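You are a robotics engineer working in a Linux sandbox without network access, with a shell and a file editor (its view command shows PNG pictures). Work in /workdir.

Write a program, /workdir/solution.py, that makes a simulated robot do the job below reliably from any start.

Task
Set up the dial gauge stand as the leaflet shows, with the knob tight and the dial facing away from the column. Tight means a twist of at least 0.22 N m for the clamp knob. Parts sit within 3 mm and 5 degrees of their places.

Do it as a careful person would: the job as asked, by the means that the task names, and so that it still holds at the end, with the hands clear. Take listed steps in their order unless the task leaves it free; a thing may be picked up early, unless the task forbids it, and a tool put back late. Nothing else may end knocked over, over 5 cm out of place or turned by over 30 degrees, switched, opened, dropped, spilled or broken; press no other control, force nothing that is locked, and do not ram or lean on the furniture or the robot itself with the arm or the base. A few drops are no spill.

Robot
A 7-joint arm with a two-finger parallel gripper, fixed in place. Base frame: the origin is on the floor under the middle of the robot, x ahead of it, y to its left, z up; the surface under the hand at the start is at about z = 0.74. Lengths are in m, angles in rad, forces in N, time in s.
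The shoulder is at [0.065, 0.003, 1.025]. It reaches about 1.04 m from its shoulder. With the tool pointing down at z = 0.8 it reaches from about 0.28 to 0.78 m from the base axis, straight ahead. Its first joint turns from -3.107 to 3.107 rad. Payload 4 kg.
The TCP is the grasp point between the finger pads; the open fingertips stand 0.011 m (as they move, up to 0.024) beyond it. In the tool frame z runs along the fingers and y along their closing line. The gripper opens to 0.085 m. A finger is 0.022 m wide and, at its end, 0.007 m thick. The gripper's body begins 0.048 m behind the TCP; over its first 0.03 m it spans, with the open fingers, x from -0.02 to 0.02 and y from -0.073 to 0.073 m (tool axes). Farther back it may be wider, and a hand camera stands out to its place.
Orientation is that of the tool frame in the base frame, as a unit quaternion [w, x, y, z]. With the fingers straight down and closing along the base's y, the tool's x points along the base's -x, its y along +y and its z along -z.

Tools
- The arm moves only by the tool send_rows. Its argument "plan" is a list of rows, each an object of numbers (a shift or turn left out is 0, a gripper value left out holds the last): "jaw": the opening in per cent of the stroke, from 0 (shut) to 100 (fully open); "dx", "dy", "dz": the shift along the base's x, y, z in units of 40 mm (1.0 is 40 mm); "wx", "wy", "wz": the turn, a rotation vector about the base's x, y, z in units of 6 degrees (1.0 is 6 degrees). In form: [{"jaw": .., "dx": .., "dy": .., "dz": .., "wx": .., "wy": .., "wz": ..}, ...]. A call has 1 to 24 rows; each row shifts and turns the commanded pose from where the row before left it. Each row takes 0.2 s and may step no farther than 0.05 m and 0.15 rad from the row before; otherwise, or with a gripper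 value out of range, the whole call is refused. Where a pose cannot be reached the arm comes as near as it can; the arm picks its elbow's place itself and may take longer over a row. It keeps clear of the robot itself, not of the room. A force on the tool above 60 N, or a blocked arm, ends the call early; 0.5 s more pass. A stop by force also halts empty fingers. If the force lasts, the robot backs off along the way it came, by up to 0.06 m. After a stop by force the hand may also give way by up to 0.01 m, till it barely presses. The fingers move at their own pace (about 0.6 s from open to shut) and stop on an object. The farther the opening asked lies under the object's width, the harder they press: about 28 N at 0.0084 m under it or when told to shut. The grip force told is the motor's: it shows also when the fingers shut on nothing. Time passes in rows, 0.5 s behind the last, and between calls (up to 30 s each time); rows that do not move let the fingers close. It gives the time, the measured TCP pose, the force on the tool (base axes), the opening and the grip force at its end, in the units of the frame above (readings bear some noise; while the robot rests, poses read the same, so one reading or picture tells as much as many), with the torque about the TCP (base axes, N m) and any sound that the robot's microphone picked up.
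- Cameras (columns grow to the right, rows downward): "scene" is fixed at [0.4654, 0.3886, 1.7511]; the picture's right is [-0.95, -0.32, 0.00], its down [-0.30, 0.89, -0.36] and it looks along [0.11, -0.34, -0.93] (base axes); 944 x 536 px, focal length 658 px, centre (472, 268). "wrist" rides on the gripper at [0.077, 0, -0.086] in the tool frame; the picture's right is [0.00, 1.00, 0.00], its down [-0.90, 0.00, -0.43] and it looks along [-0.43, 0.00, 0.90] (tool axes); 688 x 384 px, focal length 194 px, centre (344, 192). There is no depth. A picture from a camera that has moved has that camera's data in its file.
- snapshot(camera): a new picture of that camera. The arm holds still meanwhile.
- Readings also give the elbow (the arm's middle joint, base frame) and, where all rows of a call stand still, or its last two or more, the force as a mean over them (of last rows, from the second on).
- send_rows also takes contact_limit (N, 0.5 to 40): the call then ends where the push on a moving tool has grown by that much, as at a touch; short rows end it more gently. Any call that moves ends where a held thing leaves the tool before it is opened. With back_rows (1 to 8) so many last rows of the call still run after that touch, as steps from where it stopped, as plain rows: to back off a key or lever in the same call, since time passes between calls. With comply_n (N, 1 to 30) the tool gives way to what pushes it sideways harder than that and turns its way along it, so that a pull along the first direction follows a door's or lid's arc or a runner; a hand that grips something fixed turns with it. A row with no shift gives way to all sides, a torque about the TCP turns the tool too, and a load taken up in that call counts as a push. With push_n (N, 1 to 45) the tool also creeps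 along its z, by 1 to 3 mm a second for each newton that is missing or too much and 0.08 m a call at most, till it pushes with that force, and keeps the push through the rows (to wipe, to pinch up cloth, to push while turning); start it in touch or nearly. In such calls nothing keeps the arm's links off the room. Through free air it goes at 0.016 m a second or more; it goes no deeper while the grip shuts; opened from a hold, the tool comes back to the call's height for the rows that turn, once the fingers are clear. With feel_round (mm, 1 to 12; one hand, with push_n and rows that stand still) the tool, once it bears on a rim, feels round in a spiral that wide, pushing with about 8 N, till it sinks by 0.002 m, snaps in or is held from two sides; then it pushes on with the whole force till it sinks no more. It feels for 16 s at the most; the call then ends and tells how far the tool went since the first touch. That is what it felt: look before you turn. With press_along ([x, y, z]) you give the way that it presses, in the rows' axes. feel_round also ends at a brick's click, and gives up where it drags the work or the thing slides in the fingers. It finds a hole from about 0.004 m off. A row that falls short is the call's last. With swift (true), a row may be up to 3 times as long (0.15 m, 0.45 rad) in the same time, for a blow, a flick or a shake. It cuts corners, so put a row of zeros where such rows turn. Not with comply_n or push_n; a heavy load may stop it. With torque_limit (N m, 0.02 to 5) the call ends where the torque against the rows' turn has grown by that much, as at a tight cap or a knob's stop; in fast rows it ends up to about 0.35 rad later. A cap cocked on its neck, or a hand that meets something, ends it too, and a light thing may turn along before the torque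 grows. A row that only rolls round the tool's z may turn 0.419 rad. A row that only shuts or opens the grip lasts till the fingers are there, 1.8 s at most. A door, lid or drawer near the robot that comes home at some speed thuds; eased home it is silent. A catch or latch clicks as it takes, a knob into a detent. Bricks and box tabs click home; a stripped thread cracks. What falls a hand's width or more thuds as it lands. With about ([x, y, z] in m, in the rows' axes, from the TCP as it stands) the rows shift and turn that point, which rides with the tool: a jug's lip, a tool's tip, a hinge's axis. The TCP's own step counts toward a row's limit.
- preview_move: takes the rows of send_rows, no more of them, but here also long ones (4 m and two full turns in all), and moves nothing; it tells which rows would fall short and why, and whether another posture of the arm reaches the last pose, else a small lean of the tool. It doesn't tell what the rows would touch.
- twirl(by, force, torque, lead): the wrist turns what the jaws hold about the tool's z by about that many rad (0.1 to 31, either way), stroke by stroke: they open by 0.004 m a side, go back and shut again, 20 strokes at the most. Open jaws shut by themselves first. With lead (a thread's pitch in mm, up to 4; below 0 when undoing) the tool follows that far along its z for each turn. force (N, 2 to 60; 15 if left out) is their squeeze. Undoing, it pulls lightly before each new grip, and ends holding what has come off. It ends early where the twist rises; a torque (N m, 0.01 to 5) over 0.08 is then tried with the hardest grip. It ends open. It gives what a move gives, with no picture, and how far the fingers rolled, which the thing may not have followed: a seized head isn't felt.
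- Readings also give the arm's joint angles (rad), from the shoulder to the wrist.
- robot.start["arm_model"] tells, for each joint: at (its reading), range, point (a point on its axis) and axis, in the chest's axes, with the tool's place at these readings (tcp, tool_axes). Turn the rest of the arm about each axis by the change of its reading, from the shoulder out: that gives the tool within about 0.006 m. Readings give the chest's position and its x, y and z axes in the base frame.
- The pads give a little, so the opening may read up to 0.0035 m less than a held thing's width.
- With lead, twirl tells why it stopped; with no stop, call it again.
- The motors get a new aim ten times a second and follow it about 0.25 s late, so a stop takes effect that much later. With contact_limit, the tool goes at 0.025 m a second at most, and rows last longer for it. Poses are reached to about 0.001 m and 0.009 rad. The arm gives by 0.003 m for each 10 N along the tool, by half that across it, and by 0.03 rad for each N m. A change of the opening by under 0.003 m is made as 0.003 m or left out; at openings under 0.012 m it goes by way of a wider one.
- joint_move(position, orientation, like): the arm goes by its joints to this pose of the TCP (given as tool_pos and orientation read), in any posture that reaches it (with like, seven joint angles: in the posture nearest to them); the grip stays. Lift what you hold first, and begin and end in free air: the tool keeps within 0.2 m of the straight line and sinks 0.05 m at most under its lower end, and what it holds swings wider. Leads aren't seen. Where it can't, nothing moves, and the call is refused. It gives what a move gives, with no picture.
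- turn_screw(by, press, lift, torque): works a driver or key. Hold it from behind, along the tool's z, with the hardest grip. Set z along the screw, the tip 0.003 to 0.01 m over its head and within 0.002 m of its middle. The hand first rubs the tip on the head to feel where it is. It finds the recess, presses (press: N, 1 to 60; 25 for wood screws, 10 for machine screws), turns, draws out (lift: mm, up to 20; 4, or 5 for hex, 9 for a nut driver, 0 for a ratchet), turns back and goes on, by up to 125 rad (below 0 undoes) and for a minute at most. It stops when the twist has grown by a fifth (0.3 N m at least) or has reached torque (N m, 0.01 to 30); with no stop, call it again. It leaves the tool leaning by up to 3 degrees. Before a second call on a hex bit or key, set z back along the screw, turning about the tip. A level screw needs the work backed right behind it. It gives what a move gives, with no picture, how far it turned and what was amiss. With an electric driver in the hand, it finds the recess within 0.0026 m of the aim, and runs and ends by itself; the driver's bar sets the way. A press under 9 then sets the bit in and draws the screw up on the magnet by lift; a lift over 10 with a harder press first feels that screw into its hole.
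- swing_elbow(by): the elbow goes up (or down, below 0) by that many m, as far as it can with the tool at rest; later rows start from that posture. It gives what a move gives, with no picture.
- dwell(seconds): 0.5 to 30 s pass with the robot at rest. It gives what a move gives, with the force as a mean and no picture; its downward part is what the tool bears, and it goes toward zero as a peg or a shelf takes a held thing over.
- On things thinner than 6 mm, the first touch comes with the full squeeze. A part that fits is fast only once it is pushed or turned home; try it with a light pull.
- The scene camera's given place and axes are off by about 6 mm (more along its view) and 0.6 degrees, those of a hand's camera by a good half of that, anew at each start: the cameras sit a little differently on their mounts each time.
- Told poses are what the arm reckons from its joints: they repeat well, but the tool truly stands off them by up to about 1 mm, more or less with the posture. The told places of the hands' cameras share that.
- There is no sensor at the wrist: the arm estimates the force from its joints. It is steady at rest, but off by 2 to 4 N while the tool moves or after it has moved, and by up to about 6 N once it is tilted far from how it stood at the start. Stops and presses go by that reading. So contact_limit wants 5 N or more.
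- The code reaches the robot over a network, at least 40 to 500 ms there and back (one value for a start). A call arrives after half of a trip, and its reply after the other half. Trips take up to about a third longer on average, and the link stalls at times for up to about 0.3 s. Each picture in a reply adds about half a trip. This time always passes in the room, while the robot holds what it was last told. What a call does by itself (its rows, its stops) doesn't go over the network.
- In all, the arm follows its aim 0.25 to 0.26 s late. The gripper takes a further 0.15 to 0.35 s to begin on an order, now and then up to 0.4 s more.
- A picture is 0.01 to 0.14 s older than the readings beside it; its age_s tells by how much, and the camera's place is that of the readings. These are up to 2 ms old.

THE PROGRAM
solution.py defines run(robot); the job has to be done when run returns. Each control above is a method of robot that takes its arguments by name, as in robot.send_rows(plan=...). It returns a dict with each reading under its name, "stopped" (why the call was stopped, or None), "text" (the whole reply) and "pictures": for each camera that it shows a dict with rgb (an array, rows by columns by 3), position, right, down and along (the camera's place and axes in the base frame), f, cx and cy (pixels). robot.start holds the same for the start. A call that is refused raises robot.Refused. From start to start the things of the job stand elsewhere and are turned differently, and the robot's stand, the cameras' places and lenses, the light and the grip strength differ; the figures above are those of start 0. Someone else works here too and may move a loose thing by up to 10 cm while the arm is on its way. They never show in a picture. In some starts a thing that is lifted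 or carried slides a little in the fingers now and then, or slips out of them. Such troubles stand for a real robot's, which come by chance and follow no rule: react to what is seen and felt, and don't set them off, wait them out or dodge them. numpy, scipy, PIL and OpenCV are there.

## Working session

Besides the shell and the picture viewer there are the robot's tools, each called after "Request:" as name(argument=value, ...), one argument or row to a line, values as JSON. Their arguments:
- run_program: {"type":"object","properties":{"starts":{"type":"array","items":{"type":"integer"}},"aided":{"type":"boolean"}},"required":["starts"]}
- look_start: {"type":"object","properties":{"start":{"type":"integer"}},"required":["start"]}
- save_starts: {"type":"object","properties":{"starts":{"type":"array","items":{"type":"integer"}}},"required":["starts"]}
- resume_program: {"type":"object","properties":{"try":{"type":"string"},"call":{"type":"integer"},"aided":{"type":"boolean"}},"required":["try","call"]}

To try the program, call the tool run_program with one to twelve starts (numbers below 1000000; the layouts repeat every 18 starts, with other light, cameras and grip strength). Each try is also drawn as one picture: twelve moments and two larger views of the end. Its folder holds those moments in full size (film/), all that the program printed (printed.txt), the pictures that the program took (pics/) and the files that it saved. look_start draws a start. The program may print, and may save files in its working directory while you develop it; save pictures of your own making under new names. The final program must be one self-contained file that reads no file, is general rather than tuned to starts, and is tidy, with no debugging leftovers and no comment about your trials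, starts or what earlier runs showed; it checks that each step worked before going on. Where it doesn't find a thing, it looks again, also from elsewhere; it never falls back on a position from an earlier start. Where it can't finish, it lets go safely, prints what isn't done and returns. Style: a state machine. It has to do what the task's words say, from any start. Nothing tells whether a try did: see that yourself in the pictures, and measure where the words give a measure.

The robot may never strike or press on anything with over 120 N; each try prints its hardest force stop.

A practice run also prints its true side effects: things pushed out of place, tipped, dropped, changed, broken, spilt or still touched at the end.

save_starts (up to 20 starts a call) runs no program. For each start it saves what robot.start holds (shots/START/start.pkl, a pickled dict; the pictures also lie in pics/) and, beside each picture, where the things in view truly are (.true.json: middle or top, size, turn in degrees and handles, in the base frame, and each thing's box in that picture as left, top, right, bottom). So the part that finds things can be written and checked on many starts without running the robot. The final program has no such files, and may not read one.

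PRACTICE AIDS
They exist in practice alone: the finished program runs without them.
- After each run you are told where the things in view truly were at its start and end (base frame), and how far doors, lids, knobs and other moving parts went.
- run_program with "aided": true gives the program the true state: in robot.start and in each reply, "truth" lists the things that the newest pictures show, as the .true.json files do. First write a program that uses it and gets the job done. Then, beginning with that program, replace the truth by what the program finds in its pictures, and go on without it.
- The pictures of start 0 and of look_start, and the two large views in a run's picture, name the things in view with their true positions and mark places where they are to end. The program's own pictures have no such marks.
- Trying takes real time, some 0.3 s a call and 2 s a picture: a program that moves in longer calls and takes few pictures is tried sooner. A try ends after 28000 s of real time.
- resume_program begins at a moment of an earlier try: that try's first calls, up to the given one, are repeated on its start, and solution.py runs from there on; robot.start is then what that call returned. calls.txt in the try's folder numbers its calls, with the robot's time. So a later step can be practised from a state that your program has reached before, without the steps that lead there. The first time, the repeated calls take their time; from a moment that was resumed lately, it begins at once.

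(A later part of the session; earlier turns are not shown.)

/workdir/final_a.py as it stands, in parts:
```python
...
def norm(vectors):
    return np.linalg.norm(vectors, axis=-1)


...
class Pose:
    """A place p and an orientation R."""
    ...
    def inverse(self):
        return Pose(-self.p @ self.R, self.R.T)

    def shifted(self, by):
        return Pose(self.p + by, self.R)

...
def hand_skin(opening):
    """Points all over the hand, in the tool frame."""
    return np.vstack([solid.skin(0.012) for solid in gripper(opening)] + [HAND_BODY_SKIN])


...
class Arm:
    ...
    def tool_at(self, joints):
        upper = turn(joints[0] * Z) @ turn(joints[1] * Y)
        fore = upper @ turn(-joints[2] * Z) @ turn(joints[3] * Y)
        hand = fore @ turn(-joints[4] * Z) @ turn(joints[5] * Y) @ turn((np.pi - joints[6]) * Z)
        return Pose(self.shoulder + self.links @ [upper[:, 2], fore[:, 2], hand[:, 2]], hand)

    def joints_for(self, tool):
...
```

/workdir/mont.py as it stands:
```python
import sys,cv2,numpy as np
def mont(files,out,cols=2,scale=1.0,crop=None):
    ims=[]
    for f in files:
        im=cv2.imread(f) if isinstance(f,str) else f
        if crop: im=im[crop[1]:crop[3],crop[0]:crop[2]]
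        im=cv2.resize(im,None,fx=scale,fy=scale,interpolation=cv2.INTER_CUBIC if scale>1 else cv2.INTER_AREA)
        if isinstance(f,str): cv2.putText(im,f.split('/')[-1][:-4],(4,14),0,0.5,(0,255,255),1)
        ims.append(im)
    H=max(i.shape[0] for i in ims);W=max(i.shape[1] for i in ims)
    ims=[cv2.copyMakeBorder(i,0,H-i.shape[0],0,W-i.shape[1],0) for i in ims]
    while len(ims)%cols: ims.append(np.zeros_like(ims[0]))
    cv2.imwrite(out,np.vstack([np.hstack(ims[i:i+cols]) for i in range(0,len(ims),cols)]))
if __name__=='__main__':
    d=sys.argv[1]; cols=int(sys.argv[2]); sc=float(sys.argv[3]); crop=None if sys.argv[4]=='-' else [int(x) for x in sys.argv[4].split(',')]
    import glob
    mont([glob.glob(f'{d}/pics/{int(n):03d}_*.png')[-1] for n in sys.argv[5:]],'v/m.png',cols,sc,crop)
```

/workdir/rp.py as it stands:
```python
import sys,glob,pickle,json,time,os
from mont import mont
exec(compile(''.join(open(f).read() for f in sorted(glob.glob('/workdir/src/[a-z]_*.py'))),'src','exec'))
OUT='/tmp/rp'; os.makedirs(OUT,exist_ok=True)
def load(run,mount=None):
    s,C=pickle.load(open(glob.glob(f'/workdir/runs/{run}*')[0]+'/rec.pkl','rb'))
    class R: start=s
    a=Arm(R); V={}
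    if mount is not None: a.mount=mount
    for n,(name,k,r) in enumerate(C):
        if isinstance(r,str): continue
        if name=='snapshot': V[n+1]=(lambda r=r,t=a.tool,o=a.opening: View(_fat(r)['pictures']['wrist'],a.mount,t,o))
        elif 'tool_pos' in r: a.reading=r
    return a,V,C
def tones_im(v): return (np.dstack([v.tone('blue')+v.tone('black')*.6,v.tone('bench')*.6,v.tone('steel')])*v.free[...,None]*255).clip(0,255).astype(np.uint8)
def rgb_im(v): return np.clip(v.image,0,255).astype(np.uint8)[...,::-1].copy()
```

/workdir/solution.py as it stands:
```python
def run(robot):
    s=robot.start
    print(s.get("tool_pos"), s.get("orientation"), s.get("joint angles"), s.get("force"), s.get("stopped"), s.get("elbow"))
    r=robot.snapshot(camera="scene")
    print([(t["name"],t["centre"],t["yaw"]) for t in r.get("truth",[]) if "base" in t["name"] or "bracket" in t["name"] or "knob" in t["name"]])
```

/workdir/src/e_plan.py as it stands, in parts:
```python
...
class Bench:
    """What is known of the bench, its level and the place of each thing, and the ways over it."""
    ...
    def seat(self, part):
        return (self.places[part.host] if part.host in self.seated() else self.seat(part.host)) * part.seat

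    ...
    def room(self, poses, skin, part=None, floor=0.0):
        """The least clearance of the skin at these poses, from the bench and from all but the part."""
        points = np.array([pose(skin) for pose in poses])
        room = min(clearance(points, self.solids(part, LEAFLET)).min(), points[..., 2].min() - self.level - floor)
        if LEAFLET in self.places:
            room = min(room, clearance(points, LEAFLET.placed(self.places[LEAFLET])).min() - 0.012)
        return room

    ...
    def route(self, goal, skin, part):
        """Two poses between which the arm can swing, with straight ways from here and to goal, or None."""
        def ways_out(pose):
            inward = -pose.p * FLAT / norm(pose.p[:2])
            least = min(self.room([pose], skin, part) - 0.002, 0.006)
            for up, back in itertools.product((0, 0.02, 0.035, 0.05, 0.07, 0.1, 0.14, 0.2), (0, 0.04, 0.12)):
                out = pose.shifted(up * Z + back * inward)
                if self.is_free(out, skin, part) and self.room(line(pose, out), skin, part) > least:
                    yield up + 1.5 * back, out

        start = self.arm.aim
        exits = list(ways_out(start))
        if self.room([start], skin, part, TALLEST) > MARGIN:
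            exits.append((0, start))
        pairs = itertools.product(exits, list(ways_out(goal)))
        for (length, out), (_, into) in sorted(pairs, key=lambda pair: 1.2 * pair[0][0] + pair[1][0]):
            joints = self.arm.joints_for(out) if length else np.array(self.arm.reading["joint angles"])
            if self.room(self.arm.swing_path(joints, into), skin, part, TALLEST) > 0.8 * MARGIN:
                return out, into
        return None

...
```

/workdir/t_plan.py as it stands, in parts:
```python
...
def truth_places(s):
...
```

Request:
resume_program(
  try="026_start88",
  call=178,
  aided=true,
)

```text
start 88: the program ran to its end; ended at 564 s after 1 calls; force stops 0; side effects: gs gauge is still touched; picture: runs/029_start88/film.png
truly, at the start (base frame, m): grooved anvil middle [0.783, 0.366, 0.747], turned -126.0 degrees; setting cylinder middle [0.582, 0.291, 0.75], turned -19.0 degrees; height sleeve middle [0.681, 0.241, 0.766], turned 86.0 degrees; gauge bracket middle [0.564, 0.15, 0.751], turned -124.0 degrees; flanged bush middle [0.74, -0.059, 0.796], turned -117.0 degrees; dial gauge middle [0.655, -0.263, 0.75], turned -54.0 degrees; clamp knob middle [0.616, 0.04, 0.751], turned 114.0 degrees
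truly, at the end (base frame, m): setting cylinder middle [0.704, 0.139, 0.793], turned 0.0 degrees; gauge bracket middle [0.744, 0.09, 0.843], turned -90.0 degrees; flanged bush middle [0.703, 0.09, 0.848], turned -116.0 degrees; dial gauge middle [0.697, 0.088, 0.938], turned -89.0 degrees; clamp knob middle [0.763, 0.09, 0.865], turned -1.0 degrees; granite stand base middle [0.735, 0.09, 0.8], turned -90.0 degrees; gauge rest middle [0.726, -0.085, 0.767], turned -117.0 degrees; gauge stand leaflet middle [0.974, 0.182, 0.873], turned -93.0 degrees
[0.6887, 0.0906, 0.9584] [0.004, 0.707, 0.002, 0.707] [0.272, 0.941, 0.0, 2.227, -0.272, -1.597, 0.002] [-3.1, -4.2, 0.1] None [0.389, 0.0861, 1.273]
[('gauge bracket', [0.744, 0.09, 0.843], -90.0), ('clamp knob', [0.763, 0.09, 0.865], -1.0), ('granite stand base', [0.735, 0.09, 0.8], -90.0)]
```

```bash
cd /workdir && cp final_a.py solution.py && ls runs/029_start88 runs/029_start88/film runs/029_start88/pics runs/028_start88/pics | head -60; cat runs/029_start88/calls.txt | tail -5; cat runs/029_start88/printed.txt
```

```text
runs/028_start88/pics:
213_scene.json
213_scene.png

runs/029_start88:
calls.txt
film
film.png
pics
printed.txt
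solution.py

runs/029_start88/film:
00_545s.png
01_545s.png
02_545s.png
03_564s.png
04_564s.png
05_564s.png
06_564s.png
07_564s.png
08_564s.png
09_564s.png
10_564s.png
11_564s.png

runs/029_start88/pics:
214_scene.json
214_scene.png
175 545.1 s send_rows
176 550.4 s send_rows
177 559.0 s joint_move
178 563.7 s send_rows
179 563.8 s snapshot
[0.6887, 0.0906, 0.9584] [0.004, 0.707, 0.002, 0.707] [0.272, 0.941, 0.0, 2.227, -0.272, -1.597, 0.002] [-3.1, -4.2, 0.1] None [0.389, 0.0861, 1.273]
[('gauge bracket', [0.744, 0.09, 0.843], -90.0), ('clamp knob', [0.763, 0.09, 0.865], -1.0), ('granite stand base', [0.735, 0.09, 0.8], -90.0)]
```

View /workdir/runs/029_start88/film.png

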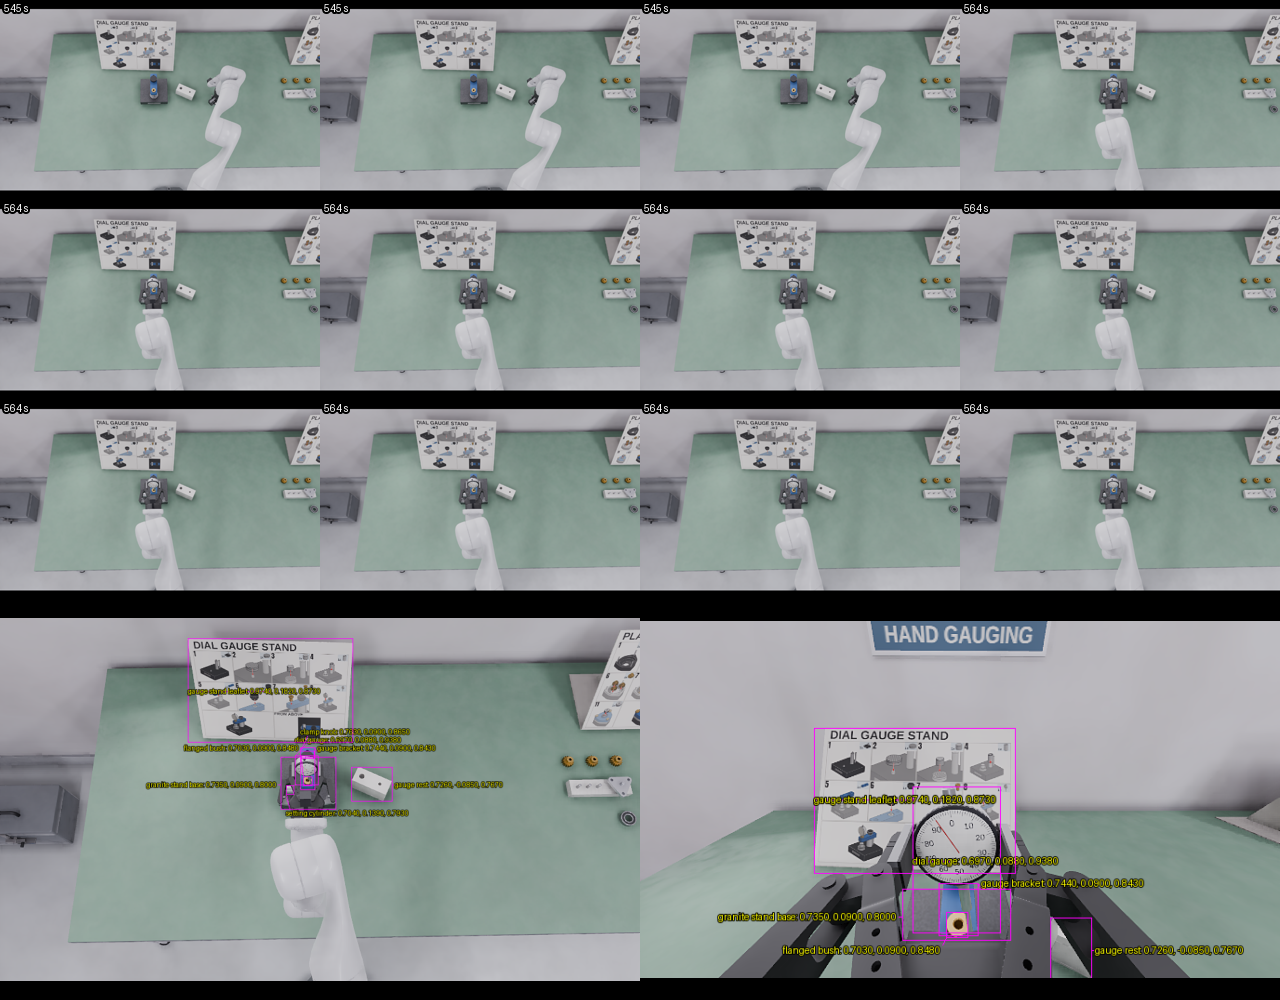

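```bash
cd /workdir && python - <<'E'
from mont import mont
mont(['runs/029_start88/film/00_545s.png','runs/027_start88/pics/'+__import__('os').listdir('runs/027_start88/pics')[0][:3]+'_scene.png','runs/028_start88/pics/213_scene.png','runs/029_start88/pics/214_scene.png'],'v/m.png',4,3.0,(385,190,525,330))
E
```

```text
(no output)
```

View /workdir/v/m.png

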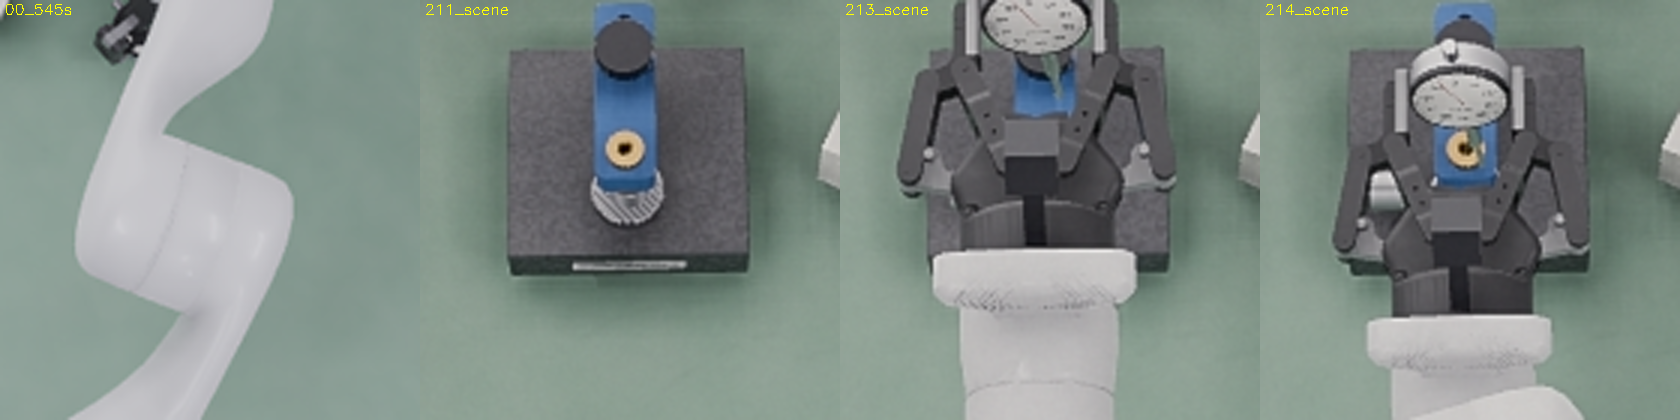

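```bash
cd /workdir && cat > t_sw2.py <<'E'
from t_plan import *
class R: start=pickle.load(open('shots/16/start.pkl','rb'))
a=Arm(R); b=Bench(a); b.places.update(truth_places(16)); b.places[BASE]=Pose([.735,.09,.74])
for p in PARTS[:-1]: b.places[p]=b.seat(p)
j0=np.array([-0.403, 0.991, -0.038, 0.764, 0.031, 1.389, 1.012]); j1=np.array([0.264, 0.639, -0.01, 2.243, -0.281, -1.323, 0.086])
held=a.tool_at(j1).inverse()*(b.seat(GAUGE).shifted([-0.006,-0.002,1.038-.873]))
print(held.p, a.joints_for(a.tool_at(j0)), a.joints_for(a.tool_at(j1)))
p0,p1=a.tool_at(j0).p,a.tool_at(j1).p
for s in np.linspace(0,1,21):
    t=a.tool_at(j0+s*(j1-j0)); g=t*held
    u=(p1-p0)/norm(p1-p0); d=t.p-p0; off=norm(d-(d@u)*u)
    print('%.2f'%s,t.p.round(3),t.R[:,2].round(2),'off %.3f'%off,'tip',g([.08,0,.0095]).round(3),'room %.0f %.0f'%(1000*b.room([t],hand_skin(.055),GAUGE),1000*b.room([g],GAUGE.skin,GAUGE)))
E
python t_sw2.py; grep -h -A12 "STATE CARRY dial" runs/024_start*/log.txt | grep -E "joint_move|REFUSED|send_rows" | cut -c1-150 | head -60
```

```text
[0.   0.   0.02] [-0.39  0.99  0.    0.76 -0.    1.39  1.03] [ 0.27  0.64  0.    2.24 -0.28 -1.32  0.08]
0.00 [ 0.67 -0.25  0.89] [-0.  0. -1.] off 0.000 tip [ 0.61 -0.3   0.88] room 128 131
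0.05 [ 0.7  -0.23  0.88] [ 0.08 -0.01 -1.  ] off 0.030 tip [ 0.63 -0.28  0.87] room 92 119
0.10 [ 0.72 -0.21  0.87] [ 0.16 -0.02 -0.99] off 0.058 tip [ 0.66 -0.26  0.85] room 66 109
0.15 [ 0.74 -0.19  0.86] [ 0.24 -0.03 -0.97] off 0.084 tip [ 0.68 -0.23  0.84] room 50 101
0.20 [ 0.76 -0.17  0.86] [ 0.31 -0.03 -0.95] off 0.106 tip [ 0.7  -0.21  0.83] room 41 50
0.25 [ 0.78 -0.14  0.86] [ 0.39 -0.03 -0.92] off 0.125 tip [ 0.71 -0.18  0.83] room 42 49
0.30 [ 0.79 -0.12  0.86] [ 0.46 -0.03 -0.89] off 0.141 tip [ 0.73 -0.16  0.82] room 44 34
0.35 [ 0.8  -0.1   0.86] [ 0.53 -0.03 -0.85] off 0.154 tip [ 0.74 -0.14  0.82] room 47 29
0.40 [ 0.81 -0.08  0.87] [ 0.59 -0.03 -0.81] off 0.163 tip [ 0.76 -0.11  0.82] room 53 28
0.45 [ 0.81 -0.06  0.87] [ 0.65 -0.02 -0.76] off 0.168 tip [ 0.76 -0.09  0.82] room 65 28
0.50 [ 0.82 -0.04  0.88] [ 0.71 -0.02 -0.7 ] off 0.170 tip [ 0.77 -0.07  0.82] room 54 30
0.55 [ 0.81 -0.02  0.89] [ 0.76 -0.02 -0.65] off 0.168 tip [ 0.77 -0.04  0.83] room 39 36
0.60 [ 0.81 -0.    0.91] [ 0.81 -0.02 -0.59] off 0.163 tip [ 0.77 -0.02  0.84] room 29 61
0.65 [0.81 0.02 0.92] [ 0.85 -0.02 -0.52] off 0.154 tip [ 0.77 -0.01  0.85] room 31 54
0.70 [0.8  0.03 0.93] [ 0.89 -0.02 -0.45] off 0.141 tip [0.77 0.01 0.86] room 42 51
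0.75 [0.79 0.04 0.95] [ 0.92 -0.02 -0.38] off 0.125 tip [0.76 0.03 0.88] room 55 42
0.80 [0.77 0.06 0.97] [ 0.95 -0.01 -0.31] off 0.106 tip [0.75 0.04 0.89] room 73 34
0.85 [0.75 0.07 0.99] [ 0.97 -0.01 -0.23] off 0.084 tip [0.74 0.06 0.91] room 161 41
0.90 [0.73 0.07 1.01] [ 0.99 -0.01 -0.16] off 0.059 tip [0.73 0.07 0.93] room 186 60
0.95 [0.71 0.08 1.03] [ 1.   -0.01 -0.08] off 0.031 tip [0.71 0.08 0.95] room 214 208
1.00 [0.69 0.09 1.06] [ 1. -0.  0.] off 0.000 tip [0.7  0.09 0.98] room 244 233
159   . send_rows 3x[ 0.  0. 50.]  [0.771 -0.2931 0.8383] F [0 -2.3 -1.7] w 0.0552 25.6 t 460.6 
160   . joint_move   [0.5204 -0.2172 0.8357] F [2.3 -1.8 -1.4] w 0.0552 26.1 t 466.3 
161   . send_rows 3x[  0.   0. -50.] {'contact_limit': 10} [0.5202 -0.2169 0.7851] F [0.2 -0.2 -0.6] w 0.0552 25.7 t 468.9 
162   . send_rows 24x[  0.   0. -28.] {'contact_limit': 6} [0.5203 -0.2171 0.7653] F [2 -2.3 0.2] w 0.0552 24.7 t 473.7 stopped in row 21: the force o
163   . send_rows 1x[0 0 0]  [0.5203 -0.2171 0.7653] F [2.5 -2.3 0.1] w 0.0675 0 t 474.9 
164   . send_rows 4x[ 2.1  7.  27.4]  [0.523 -0.2096 0.7935] F [0.3 -1.3 -0.4] w 0.0675 0.1 t 476.2 
165   . send_rows 1x[0 0 0]  [0.5227 -0.2096 0.793] F [0.9 -0.9 -0.8] w 0.0851 0 t 477.4 
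166   . send_rows 2x[ 0.  0. 35.]  [0.5221 -0.2093 0.8276] F [0.9 -1.4 -1] w 0.0851 0 t 478.6 
167   . joint_move   [0.5198 -0.2197 0.8475] F [-0.6 -0.9 0] w 0.0851 0.2 t 489 
180   . send_rows 3x[ 0.  0. 70.]  [0.5235 -0.2262 0.862] F [1.6 -0.6 -1.6] w 0.056 26.1 t 518 
181   . joint_move   [0.6349 0.0411 1.038] F [-1.3 -0.4 -2.5] w 0.056 25.6 t 524.6 
182   . send_rows 3x[  0.   0. -70.] {'contact_limit': 10} [0.6352 0.0417 0.9677] F [-1.1 -0.1 -0.4] w 0.056 26 t 528 
184   . send_rows 4x[ 0.5 -0.2 -9. ] {'contact_limit': 8} [0.6352 0.0405 0.959] F [0.4 0 -1.2] w 0.056 25.6 t 530.4 
185   . send_rows 24x[  0.    0.  -28.8] {'contact_limit': 7} [0.636 0.041 0.9302] F [-1 0.4 -1.2] w 0.056 25.7 t 535.8 
186   . send_rows 24x[  0.    0.  -28.8] {'contact_limit': 7} [0.636 0.0402 0.9021] F [1.7 -2.6 -0.9] w 0.056 25.8 t 541.1 
187   . send_rows 1x[ 0.   0.  -1.2] {'contact_limit': 7} [0.6363 0.0402 0.9011] F [0 -3.3 -0.3] w 0.056 25.7 t 541.9 
296   . send_rows 3x[ 0.  0. 70.]  [0.5177 -0.2265 0.8613] F [2.8 -0.3 -0.7] w 0.056 26.7 t 892 
297   . joint_move   [0.6349 -0.0103 1.018] F [4.1 0.1 -1.1] w 0.056 26.8 t 899.9 
298   . send_rows 2x[  0.   0. -50.] {'contact_limit': 10} [0.6351 -0.0097 0.9665] F [4.4 -0.6 -0.5] w 0.056 27.2 t 902.6 
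300   . send_rows 4x[-1.6 -0.5 -9.6] {'contact_limit': 8} [0.6337 -0.0104 0.9579] F [2.6 -0.4 0.3] w 0.056 27.2 t 905 
301   . send_rows 24x[  0.    0.  -28.6] {'contact_limit': 7} [0.6337 -0.0106 0.929] F [2.2 -1 1.5] w 0.056 26 t 910.5 
302   . send_rows 24x[  0.    0.  -28.6] {'contact_limit': 7} [0.6336 -0.0103 0.9007] F [3.8 0.4 3.6] w 0.056 27.3 t 916 
303   . send_rows 2x[ 0.   0.  -2.4] {'contact_limit': 7} [0.6336 -0.0103 0.9006] F [2.2 0.5 8.3] w 0.056 26.9 t 917 
180   . send_rows 6x[  0.   0. 140.]  [0.5513 0.0933 0.9276] F [-0.9 0.9 -0.2] w 0.056 32.3 t 569.2 
181   REFUSED joint_move it found no way there; nothing moved
182   . send_rows 24x[116.1  74.3 112.5]  [0.6669 0.1676 1.04] F [-1.2 0.3 -2.3] w 0.056 33.3 t 575 
183   . send_rows 5x[-28.2 -26.6  56.9]  [0.6394 0.142 1.097] F [-1.7 1.4 -2] w 0.056 32.3 t 576.7 
184   . send_rows 6x[   0.    0. -140.] {'contact_limit': 10} [0.6397 0.1403 0.9563] F [-2.4 1.3 -1.3] w 0.056 32.7 t 583 
186   . send_rows 4x[ 0.3 -0.6 -9.3] {'contact_limit': 8} [0.6396 0.1411 0.9476] F [-1.5 1.3 -1.4] w 0.056 32.5 t 586 
187   . send_rows 24x[  0.    0.  -28.7] {'contact_limit': 7} [0.6398 0.1411 0.9186] F [-1.4 -0.6 0] w 0.056 32.7 t 591.5 
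157   . send_rows 3x[ 0.  0. 50.]  [0.568 -0.3582 0.8382] F [2.1 0.4 -2.3] w 0.056 22.3 t 496 
158   . joint_move   [0.6397 -0.1588 1.097] F [-1.1 -1.9 -4.5] w 0.056 23.2 t 504.5 
159   . send_rows 6x[   0.    0. -140.] {'contact_limit': 10} [0.6396 -0.1593 0.9578] F [-1.2 -0.9 -3.3] w 0.056 22.7 t 510.8 
161   . send_rows 4x[-0.5  0.  -9. ] {'contact_limit': 8} [0.6395 -0.1593 0.9487] F [-1.4 -0.3 -3.9] w 0.056 22.1 t 513.6 
162   . send_rows 24x[  0.    0.  -28.7] {'contact_limit': 7} [0.6395 -0.159 0.92] F [-0.6 -1.7 -3.6] w 0.056 23 t 519.1 
163   . send_rows 24x[  0.    0.  -28.7] {'contact_limit': 7} [0.6399 -0.1595 0.8931] F [-0.1 -1 0.5] w 0.056 23 t 524.6 
164   . send_rows 1x[ 0.   0.  -1.2] {'contact_limit': 7} [0.6399 -0.1594 0.893] F [-0.7 -0.6 3.4] w 0.056 22.8 t 525.4 
158   . send_rows 4x[  0.   0. 100.]  [0.672 -0.2505 0.8872] F [0.6 -0.1 -3.4] w 0.0559 44 t 526.2 
159   . joint_move   [0.6892 0.091 1.058] F [-0.3 0.2 1.4] w 0.0559 43.7 t 536.5 
160   . send_rows 5x[   0.    0. -100.] {'contact_limit': 10} [0.6893 0.0909 0.9577] F [0 0.2 2.7] w 0.0559 43.7 t 541.4 
162   . send_rows 5x[  0.5   0.2 -14.9] {'contact_limit': 8} [0.6895 0.0911 0.9423] F [1.6 0.7 1.9] w 0.0559 43.9 t 545.2 
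163   . send_rows 24x[  0.    0.  -28.8] {'contact_limit': 7} [0.69 0.091 0.9133] F [1 0.3 2.2] w 0.0559 43.4 t 550.9 
164   . send_rows 24x[  0.    0.  -28.8] {'contact_limit': 7} [0.6908 0.09 0.8882] F [1.5 -1.4 7.8] w 0.0559 44 t 556.6 
165   . send_rows 1x[ 0.   0.  -1.2] {'contact_limit': 7} [0.6907 0.09 0.8882] F [1.3 -1.4 9.2] w 0.0559 43.7 t 557.7 
159   . send_rows 6x[  0.   0. 140.]  [0.5914 0.0204 0.9259] F [-1 1.5 -4.8] w 0.056 34.6 t 508 
160   REFUSED joint_move it found no way there; nothing moved
161   . send_rows 24x[ 76.1 140.1 186.3]  [0.6671 0.1608 1.114] F [-1.4 5.2 -6.4] w 0.056 34.1 t 514 
162   . send_rows 3x[-29.  -21.   43.9]  [0.6384 0.1391 1.157] F [0.4 4.4 -7.3] w 0.056 34 t 515.4 
163   . send_rows 9x[   0.    0. -200.] {'contact_limit': 10} [0.6387 0.1401 0.9568] F [0.3 4.1 -5.3] w 0.0556 34 t 524.1 
165   . send_rows 3x[-1.4  1.3 -5.8] {'contact_limit': 8} [0.6377 0.1405 0.9519] F [-1.3 5.9 -5.8] w 0.0556 33.9 t 527 
166   . send_rows 24x[  0.    0.  -28.8] {'contact_limit': 7} [0.6374 0.1407 0.9229] F [-1.4 4.9 -3.3] w 0.0556 33.1 t 532.5 
159   . send_rows 3x[ 0.  0. 70.]  [0.785 -0.0913 0.8614] F [0 2.4 -0.3] w 0.0551 39.2 t 479.5 
160   . joint_move   [0.635 0.0839 1.035] F [1.9 4.8 0.1] w 0.0551 39.6 t 486 
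161   . send_rows 3x[  0.   0. -70.] {'contact_limit': 10} [0.6346 0.0834 0.965] F [-0.7 4.7 1.8] w 0.0551 39.6 t 489.7 
163   . send_rows 4x[-6.2 -0.5 -9.2] {'contact_limit': 8} [0.6283 0.0836 0.9548] F [0 3.3 2.1] w 0.0551 39.7 t 492.2 
165   . send_rows 1x[-0.   0.1  0. ] {'contact_limit': 8} [0.6285 0.0833 0.9556] F [1.3 4.5 1.1] w 0.0551 39.4 t 494 
249   . send_rows 6x[  0.   0. 140.]  [0.6466 -0.1552 0.9301] F [1.3 -1 -0.9] w 0.056 42.4 t 683.2 
250   REFUSED joint_move it found no way there; nothing moved
251   . send_rows 24x[ 66.8 278.2 222.1]  [0.7136 0.1233 1.153] F [1.8 -0.8 -0.9] w 0.056 42.1 t 689 
252   . send_rows 5x[-76.8 -81.9  11. ]  [0.6362 0.0409 1.164] F [2.8 -1.1 -0.5] w 0.056 42.9 t 690.6 
```

```bash
cd /workdir && cat > t_jm.py <<'E'
from rp import *
import re
rows=[]; texts=Counter()
for d in sorted(glob.glob('runs/02[2345]_*')):
    if not os.path.exists(d+'/rec.pkl'): continue
    s,C=pickle.load(open(d+'/rec.pkl','rb'))
    class R: start=s
    a=Arm(R); last=s; lastname='start'; t_last=0
    for n,(name,k,r) in enumerate(C):
        if name=='joint_move':
            j0=np.array(last['joint angles']); 
            j1=np.array(k['like']) if isinstance(r,str) else np.array(r['joint angles'])
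            P=np.array([a.tool_at(j).p for j in np.linspace(j0,j1,30)]); u=P[-1]-P[0]; sh=np.clip((P-P[0])@u/(u@u+1e-9),0,1)
            off=norm(P-P[0]-sh[:,None]*u).max(); off2=norm(P-np.linspace(P[0],P[-1],30)).max(); sink=min(P[0,2],P[-1,2])-P[:,2].min()
            if isinstance(r,str): rows.append((d[5:],n+1,np.nan,np.abs(j1-j0).max(),off,off2,sink,lastname,norm(u),np.abs(j1-k['like']).max(),j0,j1))
            else:
                rows.append((d[5:],n+1,r['clock']-t_last,np.abs(j1-j0).max(),off,off2,sink,lastname,norm(u),np.abs(j1-k['like']).max(),j0,j1))
                texts[re.sub(r'-?[\d.]+','#',r['text'])[:400]]+=1
        if not isinstance(r,str):
            t_last=r.get('clock',t_last); lastname=name
            if 'joint angles' in r: last=r
pickle.dump(rows,open('/tmp/jm.pkl','wb'))
for t,c in texts.most_common(5): print(c,repr(t))
print(len(rows))
print('refused'); 
for r in rows:
    if np.isnan(r[2]): print(r[0],r[1],'dj %.2f off %.3f %.3f sink %.3f'%r[3:7])
print('big off')
for r in sorted(rows,key=lambda r:-r[4])[:70]:
    if not np.isnan(r[2]): print(r[0],r[1],'t %.1f dj %.2f off %.3f %.3f sink %.3f'%r[2:7],r[7],'t/dj %.2f'%(r[2]/r[3]),'like %.2f'%r[9])
E
python t_jm.py
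```

```text
2634 'clock: #\ntool_pos: [#, #, #]\norientation: [#, #, #, #]\nforce: [#, #, #]\nmoment: [#, #, #]\nwidth: #\nfinger_force: #\njoint angles: [#, #, #, #, #, #, #]\nelbow: [#, #, #]\nchest position: [#, #, #]\nchest axes: [[#, #, #], [#, #, #], [#, #, #]]'
8 'clock: #\ntool_pos: [#, #, #]\norientation: [#, #, #, #]\nforce: [#, #, #]\nmoment: [#, #, #]\nwidth: #\nfinger_force: #\njoint angles: [#, #, #, #, #, #, #]\nelbow: [#, #, #]\nchest position: [#, #, #]\nchest axes: [[#, #, #], [#, #, #], [#, #, #]]\nstopped: the held thing left the tool; the commanded pose is now the measured one'
3 'clock: #\ntool_pos: [#, #, #]\norientation: [#, #, #, #]\nforce: [#, #, #]\nmoment: [#, #, #]\nwidth: #\nfinger_force: #\njoint angles: [#, #, #, #, #, #, #]\nelbow: [#, #, #]\nchest position: [#, #, #]\nchest axes: [[#, #, #], [#, #, #], [#, #, #]]\nheard: thud\nstopped: the held thing left the tool; the commanded pose is now the measured one'
2664
refused
022_start40 540 dj 3.59 off 0.091 0.091 sink 0.052
022_start41 160 dj 2.66 off 0.144 0.160 sink 0.048
022_start50 328 dj 2.76 off 0.115 0.136 sink 0.018
022_start52 253 dj 2.64 off 0.121 0.135 sink 0.053
022_start53 253 dj 2.22 off 0.136 0.136 sink 0.005
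023_start65 98 dj 2.28 off 0.039 0.040 sink 0.015
023_start65 184 dj 2.47 off 0.062 0.064 sink 0.000
024_start68 181 dj 2.80 off 0.132 0.133 sink 0.021
024_start71 160 dj 2.23 off 0.136 0.136 sink 0.005
024_start73 250 dj 2.25 off 0.187 0.223 sink 0.001
025_start41 204 dj 2.93 off 0.146 0.165 sink 0.042
025_start78 191 dj 2.52 off 0.144 0.161 sink 0.011
025_start78 288 dj 2.20 off 0.163 0.164 sink 0.011
025_start80 175 dj 2.07 off 0.157 0.170 sink 0.038
025_start80 283 dj 1.41 off 0.051 0.054 sink 0.000
025_start81 247 dj 2.79 off 0.308 0.311 sink 0.074
025_start81 327 dj 2.38 off 0.158 0.181 sink 0.035
025_start83 140 dj 2.24 off 0.038 0.041 sink 0.015
025_start83 239 dj 2.45 off 0.060 0.062 sink 0.000
big off
025_start41 400 t 10.1 dj 2.03 off 0.249 0.272 sink 0.040 send_rows t/dj 4.98 like 0.01
022_start49 333 t 9.8 dj 3.02 off 0.213 0.216 sink 0.053 send_rows t/dj 3.25 like 0.02
022_start50 341 t 11.5 dj 2.91 off 0.210 0.211 sink 0.210 send_rows t/dj 3.95 like 0.03
024_start68 194 t 9.1 dj 2.80 off 0.206 0.207 sink 0.205 send_rows t/dj 3.25 like 0.01
024_start71 172 t 8.2 dj 2.50 off 0.191 0.195 sink 0.077 send_rows t/dj 3.28 like 0.03
022_start53 267 t 8.6 dj 2.54 off 0.187 0.191 sink 0.081 send_rows t/dj 3.38 like 0.01
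025_start78 337 t 8.2 dj 2.48 off 0.184 0.188 sink 0.088 send_rows t/dj 3.31 like 0.01
023_start57 212 t 8.8 dj 2.49 off 0.183 0.187 sink 0.090 send_rows t/dj 3.54 like 0.02
023_start61 227 t 8.1 dj 2.49 off 0.183 0.186 sink 0.089 send_rows t/dj 3.26 like 0.03
024_start75 192 t 8.1 dj 2.48 off 0.179 0.183 sink 0.087 send_rows t/dj 3.26 like 0.00
022_start43 240 t 8.1 dj 2.44 off 0.177 0.182 sink 0.085 send_rows t/dj 3.33 like 0.00
022_start52 274 t 8.0 dj 2.18 off 0.177 0.178 sink 0.033 send_rows t/dj 3.67 like 0.05
023_start60 228 t 8.6 dj 2.45 off 0.176 0.181 sink 0.088 send_rows t/dj 3.51 like 0.02
025_start41 407 t 6.6 dj 1.99 off 0.174 0.175 sink 0.000 send_rows t/dj 3.31 like 0.02
024_start74 171 t 13.8 dj 4.35 off 0.170 0.175 sink 0.043 send_rows t/dj 3.17 like 0.02
024_start70 159 t 10.3 dj 2.70 off 0.168 0.168 sink 0.029 send_rows t/dj 3.81 like 0.01
023_start56 172 t 13.4 dj 4.38 off 0.166 0.169 sink 0.042 send_rows t/dj 3.06 like 0.01
023_start54 172 t 8.7 dj 2.65 off 0.164 0.167 sink 0.068 send_rows t/dj 3.29 like 0.03
024_start72 174 t 9.1 dj 2.51 off 0.162 0.165 sink 0.066 send_rows t/dj 3.62 like 0.03
022_start52 430 t 8.2 dj 2.48 off 0.160 0.165 sink 0.084 send_rows t/dj 3.31 like 0.06
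025_start52 377 t 8.1 dj 2.46 off 0.159 0.164 sink 0.084 send_rows t/dj 3.29 like 0.04
022_start41 169 t 9.2 dj 2.89 off 0.156 0.160 sink 0.139 send_rows t/dj 3.18 like 0.02
025_start41 213 t 9.9 dj 3.04 off 0.156 0.156 sink 0.143 send_rows t/dj 3.25 like 0.01
022_start52 186 t 6.5 dj 1.93 off 0.153 0.153 sink 0.024 send_rows t/dj 3.37 like 0.03
024_start73 216 t 5.3 dj 1.60 off 0.151 0.151 sink 0.029 send_rows t/dj 3.32 like 0.01
024_start77 217 t 7.6 dj 2.38 off 0.150 0.151 sink 0.003 send_rows t/dj 3.20 like 0.01
023_start59 162 t 7.6 dj 2.38 off 0.150 0.150 sink 0.004 send_rows t/dj 3.20 like 0.01
022_start53 175 t 5.5 dj 1.60 off 0.149 0.149 sink 0.027 send_rows t/dj 3.43 like 0.02
024_start70 170 t 8.9 dj 2.69 off 0.147 0.183 sink 0.111 send_rows t/dj 3.31 like 0.02
024_start67 245 t 5.5 dj 1.59 off 0.146 0.146 sink 0.016 send_rows t/dj 3.47 like 0.01
022_start43 229 t 7.8 dj 2.20 off 0.140 0.140 sink 0.001 send_rows t/dj 3.55 like 0.01
024_start72 2 t 8.0 dj 2.46 off 0.138 0.139 sink 0.000 send_rows t/dj 3.25 like 0.04
023_start61 216 t 7.7 dj 2.20 off 0.137 0.138 sink 0.001 send_rows t/dj 3.50 like 0.03
022_start49 279 t 6.8 dj 1.60 off 0.134 0.137 sink 0.000 send_rows t/dj 4.25 like 0.01
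025_start52 292 t 5.6 dj 1.57 off 0.132 0.133 sink 0.012 send_rows t/dj 3.58 like 0.01
023_start58 172 t 4.9 dj 1.41 off 0.132 0.144 sink 0.000 send_rows t/dj 3.47 like 0.03
024_start75 181 t 7.6 dj 2.34 off 0.131 0.132 sink 0.023 send_rows t/dj 3.24 like 0.01
024_start67 139 t 13.2 dj 4.31 off 0.130 0.130 sink 0.047 send_rows t/dj 3.06 like 0.01
023_start62 160 t 9.3 dj 2.25 off 0.130 0.132 sink 0.000 send_rows t/dj 4.14 like 0.01
023_start54 222 t 7.6 dj 2.17 off 0.128 0.151 sink 0.040 send_rows t/dj 3.50 like 0.02
022_start49 272 t 6.5 dj 1.58 off 0.127 0.129 sink 0.000 send_rows t/dj 4.12 like 0.03
023_start57 201 t 7.0 dj 2.13 off 0.124 0.125 sink 0.005 send_rows t/dj 3.29 like 0.03
023_start55 181 t 6.8 dj 2.04 off 0.124 0.124 sink 0.000 send_rows t/dj 3.33 like 0.06
025_start78 327 t 6.8 dj 1.98 off 0.123 0.123 sink 0.000 send_rows t/dj 3.44 like 0.04
022_start49 322 t 6.7 dj 1.60 off 0.121 0.122 sink 0.000 send_rows t/dj 4.18 like 0.05
023_start60 217 t 6.6 dj 1.98 off 0.120 0.121 sink 0.000 send_rows t/dj 3.34 like 0.01
025_start80 184 t 6.2 dj 1.77 off 0.120 0.123 sink 0.099 send_rows t/dj 3.50 like 0.01
025_start78 279 t 6.8 dj 1.85 off 0.120 0.186 sink 0.034 send_rows t/dj 3.68 like 0.03
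023_start54 211 t 8.0 dj 2.41 off 0.118 0.133 sink 0.028 send_rows t/dj 3.32 like 0.03
025_start52 280 t 6.0 dj 1.69 off 0.118 0.126 sink 0.035 send_rows t/dj 3.55 like 0.03
025_start41 431 t 6.2 dj 1.89 off 0.116 0.136 sink 0.026 send_rows t/dj 3.28 like 0.05
025_start81 256 t 4.7 dj 1.30 off 0.115 0.119 sink 0.061 send_rows t/dj 3.62 like 0.03
022_start52 238 t 7.6 dj 2.31 off 0.115 0.119 sink 0.042 send_rows t/dj 3.28 like 0.05
024_start74 160 t 10.1 dj 2.38 off 0.114 0.116 sink 0.000 send_rows t/dj 4.25 like 0.03
025_start41 421 t 6.3 dj 1.86 off 0.114 0.114 sink 0.000 send_rows t/dj 3.39 like 0.02
025_start79 264 t 7.3 dj 2.19 off 0.114 0.142 sink 0.026 send_rows t/dj 3.34 like 0.01
025_start78 185 t 6.6 dj 1.90 off 0.113 0.114 sink 0.000 send_rows t/dj 3.48 like 0.03
```

```bash
cd /workdir && cat > t_jm2.py <<'E'
from rp import *
for d in sorted(glob.glob('runs/0*')):
    if not os.path.exists(d+'/rec.pkl'): continue
    try: s,C=pickle.load(open(d+'/rec.pkl','rb'))
    except Exception as e: continue
    class R: start=s
    a=Arm(R); last=s
    for n,(name,k,r) in enumerate(C):
        if isinstance(r,str): continue
        if name=='joint_move' and r['stopped'] and 'like' in k:
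            j0=np.array(last['joint angles']); j1=np.array(k['like']); j=np.array(r['joint angles']); u=j1-j0; sh=(j-j0)@u/(u@u)
            P=np.array([a.tool_at(q).p for q in np.linspace(j0,j1,30)]); w=P[-1]-P[0]; t=np.clip((P-P[0])@w/(w@w+1e-9),0,1)
            print(d[5:],n+1,'share %.2f'%sh,'res',(j-j0-sh*u).round(2),'dj',u.round(1),'off %.3f sink %.3f'%(norm(P-P[0]-t[:,None]*w).max(),min(P[0,2],P[-1,2])-P[:,2].min()),r['stopped'][:20])
        if 'joint angles' in r: last=r
E
python t_jm2.py; python - <<'E'
import pickle,numpy as np
R=[r for r in pickle.load(open('/tmp/jm.pkl','rb')) if not np.isnan(r[2])]
t,dj,off,off2,sink=np.array([r[2:7] for r in R]).T
for lo,hi in ((0,.01),(.01,.03),(.03,.06),(.06,.1),(.1,.15),(.15,1)):
    m=(off>=lo)&(off<hi); print(lo,hi,m.sum(),'resid pct',np.percentile((t-2.86*dj)[m],[0,5,25,50]).round(2), 'sink>0.05:',(sink[m]>.05).sum())
E
```

```text
010_start1 78 share 0.70 res [ 0.01 -0.    0.02 -0.   -0.02  0.01  0.01] dj [-0.1  0.2  0.  -0.5 -0.   0.2 -0.2] off 0.004 sink 0.000 the held thing left 
011_start1 78 share 0.70 res [ 0.01 -0.    0.02 -0.   -0.02  0.01  0.01] dj [-0.1  0.2  0.  -0.5 -0.   0.2 -0.2] off 0.004 sink 0.000 the held thing left 
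012_start1 78 share 0.70 res [ 0.01 -0.    0.02 -0.   -0.02  0.01  0.01] dj [-0.1  0.2  0.  -0.5 -0.   0.2 -0.2] off 0.004 sink 0.000 the held thing left 
013_start10 128 share 0.32 res [-0.  0. -0.  0.  0. -0. -0.] dj [-0.1  0.4 -0.  -1.   0.   0.6 -0.1] off 0.015 sink 0.000 the held thing left 
016_start20 55 share 0.83 res [-0.01  0.   -0.   -0.01 -0.    0.01  0.  ] dj [-0.3 -0.1  0.   0.3 -0.  -0.2  0. ] off 0.009 sink 0.000 the held thing left 
016_start20 266 share 0.00 res [ 0.  0.  0. -0.  0.  0. -0.] dj [ 0.3 -0.6  0.   1.2 -0.5 -1.3 -2.1] off 0.073 sink 0.000 the held thing left 
016_start21 90 share 0.57 res [-0. -0. -0. -0. -0.  0.  0.] dj [ 0.2  0.3  0.  -0.9 -0.   0.5 -0.1] off 0.015 sink 0.000 the held thing left 
016_start26 76 share 0.23 res [ 0.01 -0.    0.02 -0.   -0.01  0.    0.01] dj [-0.2  0.3  0.  -0.9 -0.   0.5 -0.1] off 0.015 sink 0.000 the held thing left 
017_start26 76 share 0.23 res [ 0.01 -0.    0.02 -0.   -0.01  0.    0.01] dj [-0.2  0.3  0.  -0.9 -0.   0.5 -0.1] off 0.015 sink 0.000 the held thing left 
018_start26 76 share 0.23 res [ 0.01 -0.    0.02 -0.   -0.01  0.    0.01] dj [-0.2  0.3  0.  -0.9 -0.   0.5 -0.1] off 0.015 sink 0.000 the held thing left 
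019_start26 76 share 0.23 res [ 0.01 -0.    0.02 -0.   -0.01  0.    0.01] dj [-0.2  0.3  0.  -0.9 -0.   0.5 -0.1] off 0.015 sink 0.000 the held thing left 
020_start32 95 share -0.00 res [ 0. -0.  0. -0.  0. -0. -0.] dj [-0.3 -0.4  0.   0.7  0.4 -0.2 -1. ] off 0.026 sink 0.000 the held thing left 
021_start44 120 share 0.48 res [-0.  0.  0.  0.  0.  0.  0.] dj [-0.2  0.3  0.  -0.9 -0.   0.6 -0.1] off 0.016 sink 0.000 the held thing left 
021_start44 249 share -0.00 res [ 0. -0. -0. -0.  0.  0.  0.] dj [ 0.3 -0.  -0.  -0.1  0.   0.2 -0.1] off 0.010 sink 0.000 the held thing left 
022_start50 180 share 0.19 res [ 0.01 -0.    0.03 -0.01 -0.02  0.    0.  ] dj [-0.4  0.3  0.1 -0.8 -0.   0.6 -1.6] off 0.034 sink 0.000 the held thing left 
023_start61 76 share 0.40 res [ 0.   -0.01  0.04  0.01 -0.03 -0.    0.01] dj [-0.2 -0.2  0.   0.2  0.   0.  -0.3] off 0.007 sink 0.000 the held thing left 
023_start61 117 share 0.21 res [ 0.08 -0.09  0.1   0.27  0.05 -0.35 -0.01] dj [ 0.4 -0.5  0.   0.5  0.6  0.7 -2.4] off 0.051 sink 0.000 the held thing left 
023_start61 135 share 1.00 res [-0.01 -0.   -0.02  0.    0.01 -0.   -0.  ] dj [-0.2 -0.3  0.   0.5 -0.4  0.4  2.4] off 0.027 sink 0.008 the held thing left 
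023_start64 57 share 0.45 res [-0.01  0.   -0.01 -0.    0.01 -0.01 -0.01] dj [-0.3 -0.6  0.   0.9 -0.  -0.4  0.1] off 0.029 sink 0.000 the held thing left 
024_start67 178 share 0.99 res [-0.   -0.   -0.01 -0.    0.    0.01 -0.01] dj [ 0.3 -0.3 -0.   0.4  0.  -0.1 -0. ] off 0.014 sink 0.000 the held thing left 
024_start67 259 share 0.09 res [-0.2  -0.05 -0.1  -0.02 -0.13 -0.03  0.01] dj [-0.2 -0.6  0.   0.8  0.4 -0.9 -2.3] off 0.019 sink 0.000 the held thing left 
024_start77 57 share 0.44 res [ 0.   -0.    0.03  0.   -0.02 -0.    0.01] dj [-0.2 -0.3  0.   0.6  0.  -0.3 -0.3] off 0.013 sink 0.000 the held thing left 
024_start77 94 share 0.24 res [ 0.01 -0.    0.02 -0.   -0.01  0.    0.01] dj [-0.1  0.4  0.  -1.1 -0.   0.7 -0.2] off 0.013 sink 0.000 the held thing left 
024_start77 136 share 0.38 res [-0.   -0.    0.01 -0.   -0.01  0.    0.  ] dj [-0.4 -0.1  0.  -0.1 -0.   0.2 -0.8] off 0.014 sink 0.000 the held thing left 
025_start81 186 share 0.90 res [-0.01 -0.   -0.01  0.    0.   -0.01  0.  ] dj [ 0.3 -0.4 -0.   0.6  0.  -0.2 -0. ] off 0.018 sink 0.000 the held thing left 
0 0.01 959 resid pct [0.38 0.71 0.97 1.24] sink>0.05: 0
0.01 0.03 1202 resid pct [0.32 0.6  0.96 1.29] sink>0.05: 0
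0.03 0.06 263 resid pct [0.32 0.53 0.94 1.12] sink>0.05: 2
0.06 0.1 144 resid pct [0.17 0.79 0.94 1.32] sink>0.05: 15
0.1 0.15 51 resid pct [0.72 0.8  0.92 1.01] sink>0.05: 4
0.15 1 26 resid pct [0.73 0.82 0.99 1.13] sink>0.05: 17
```

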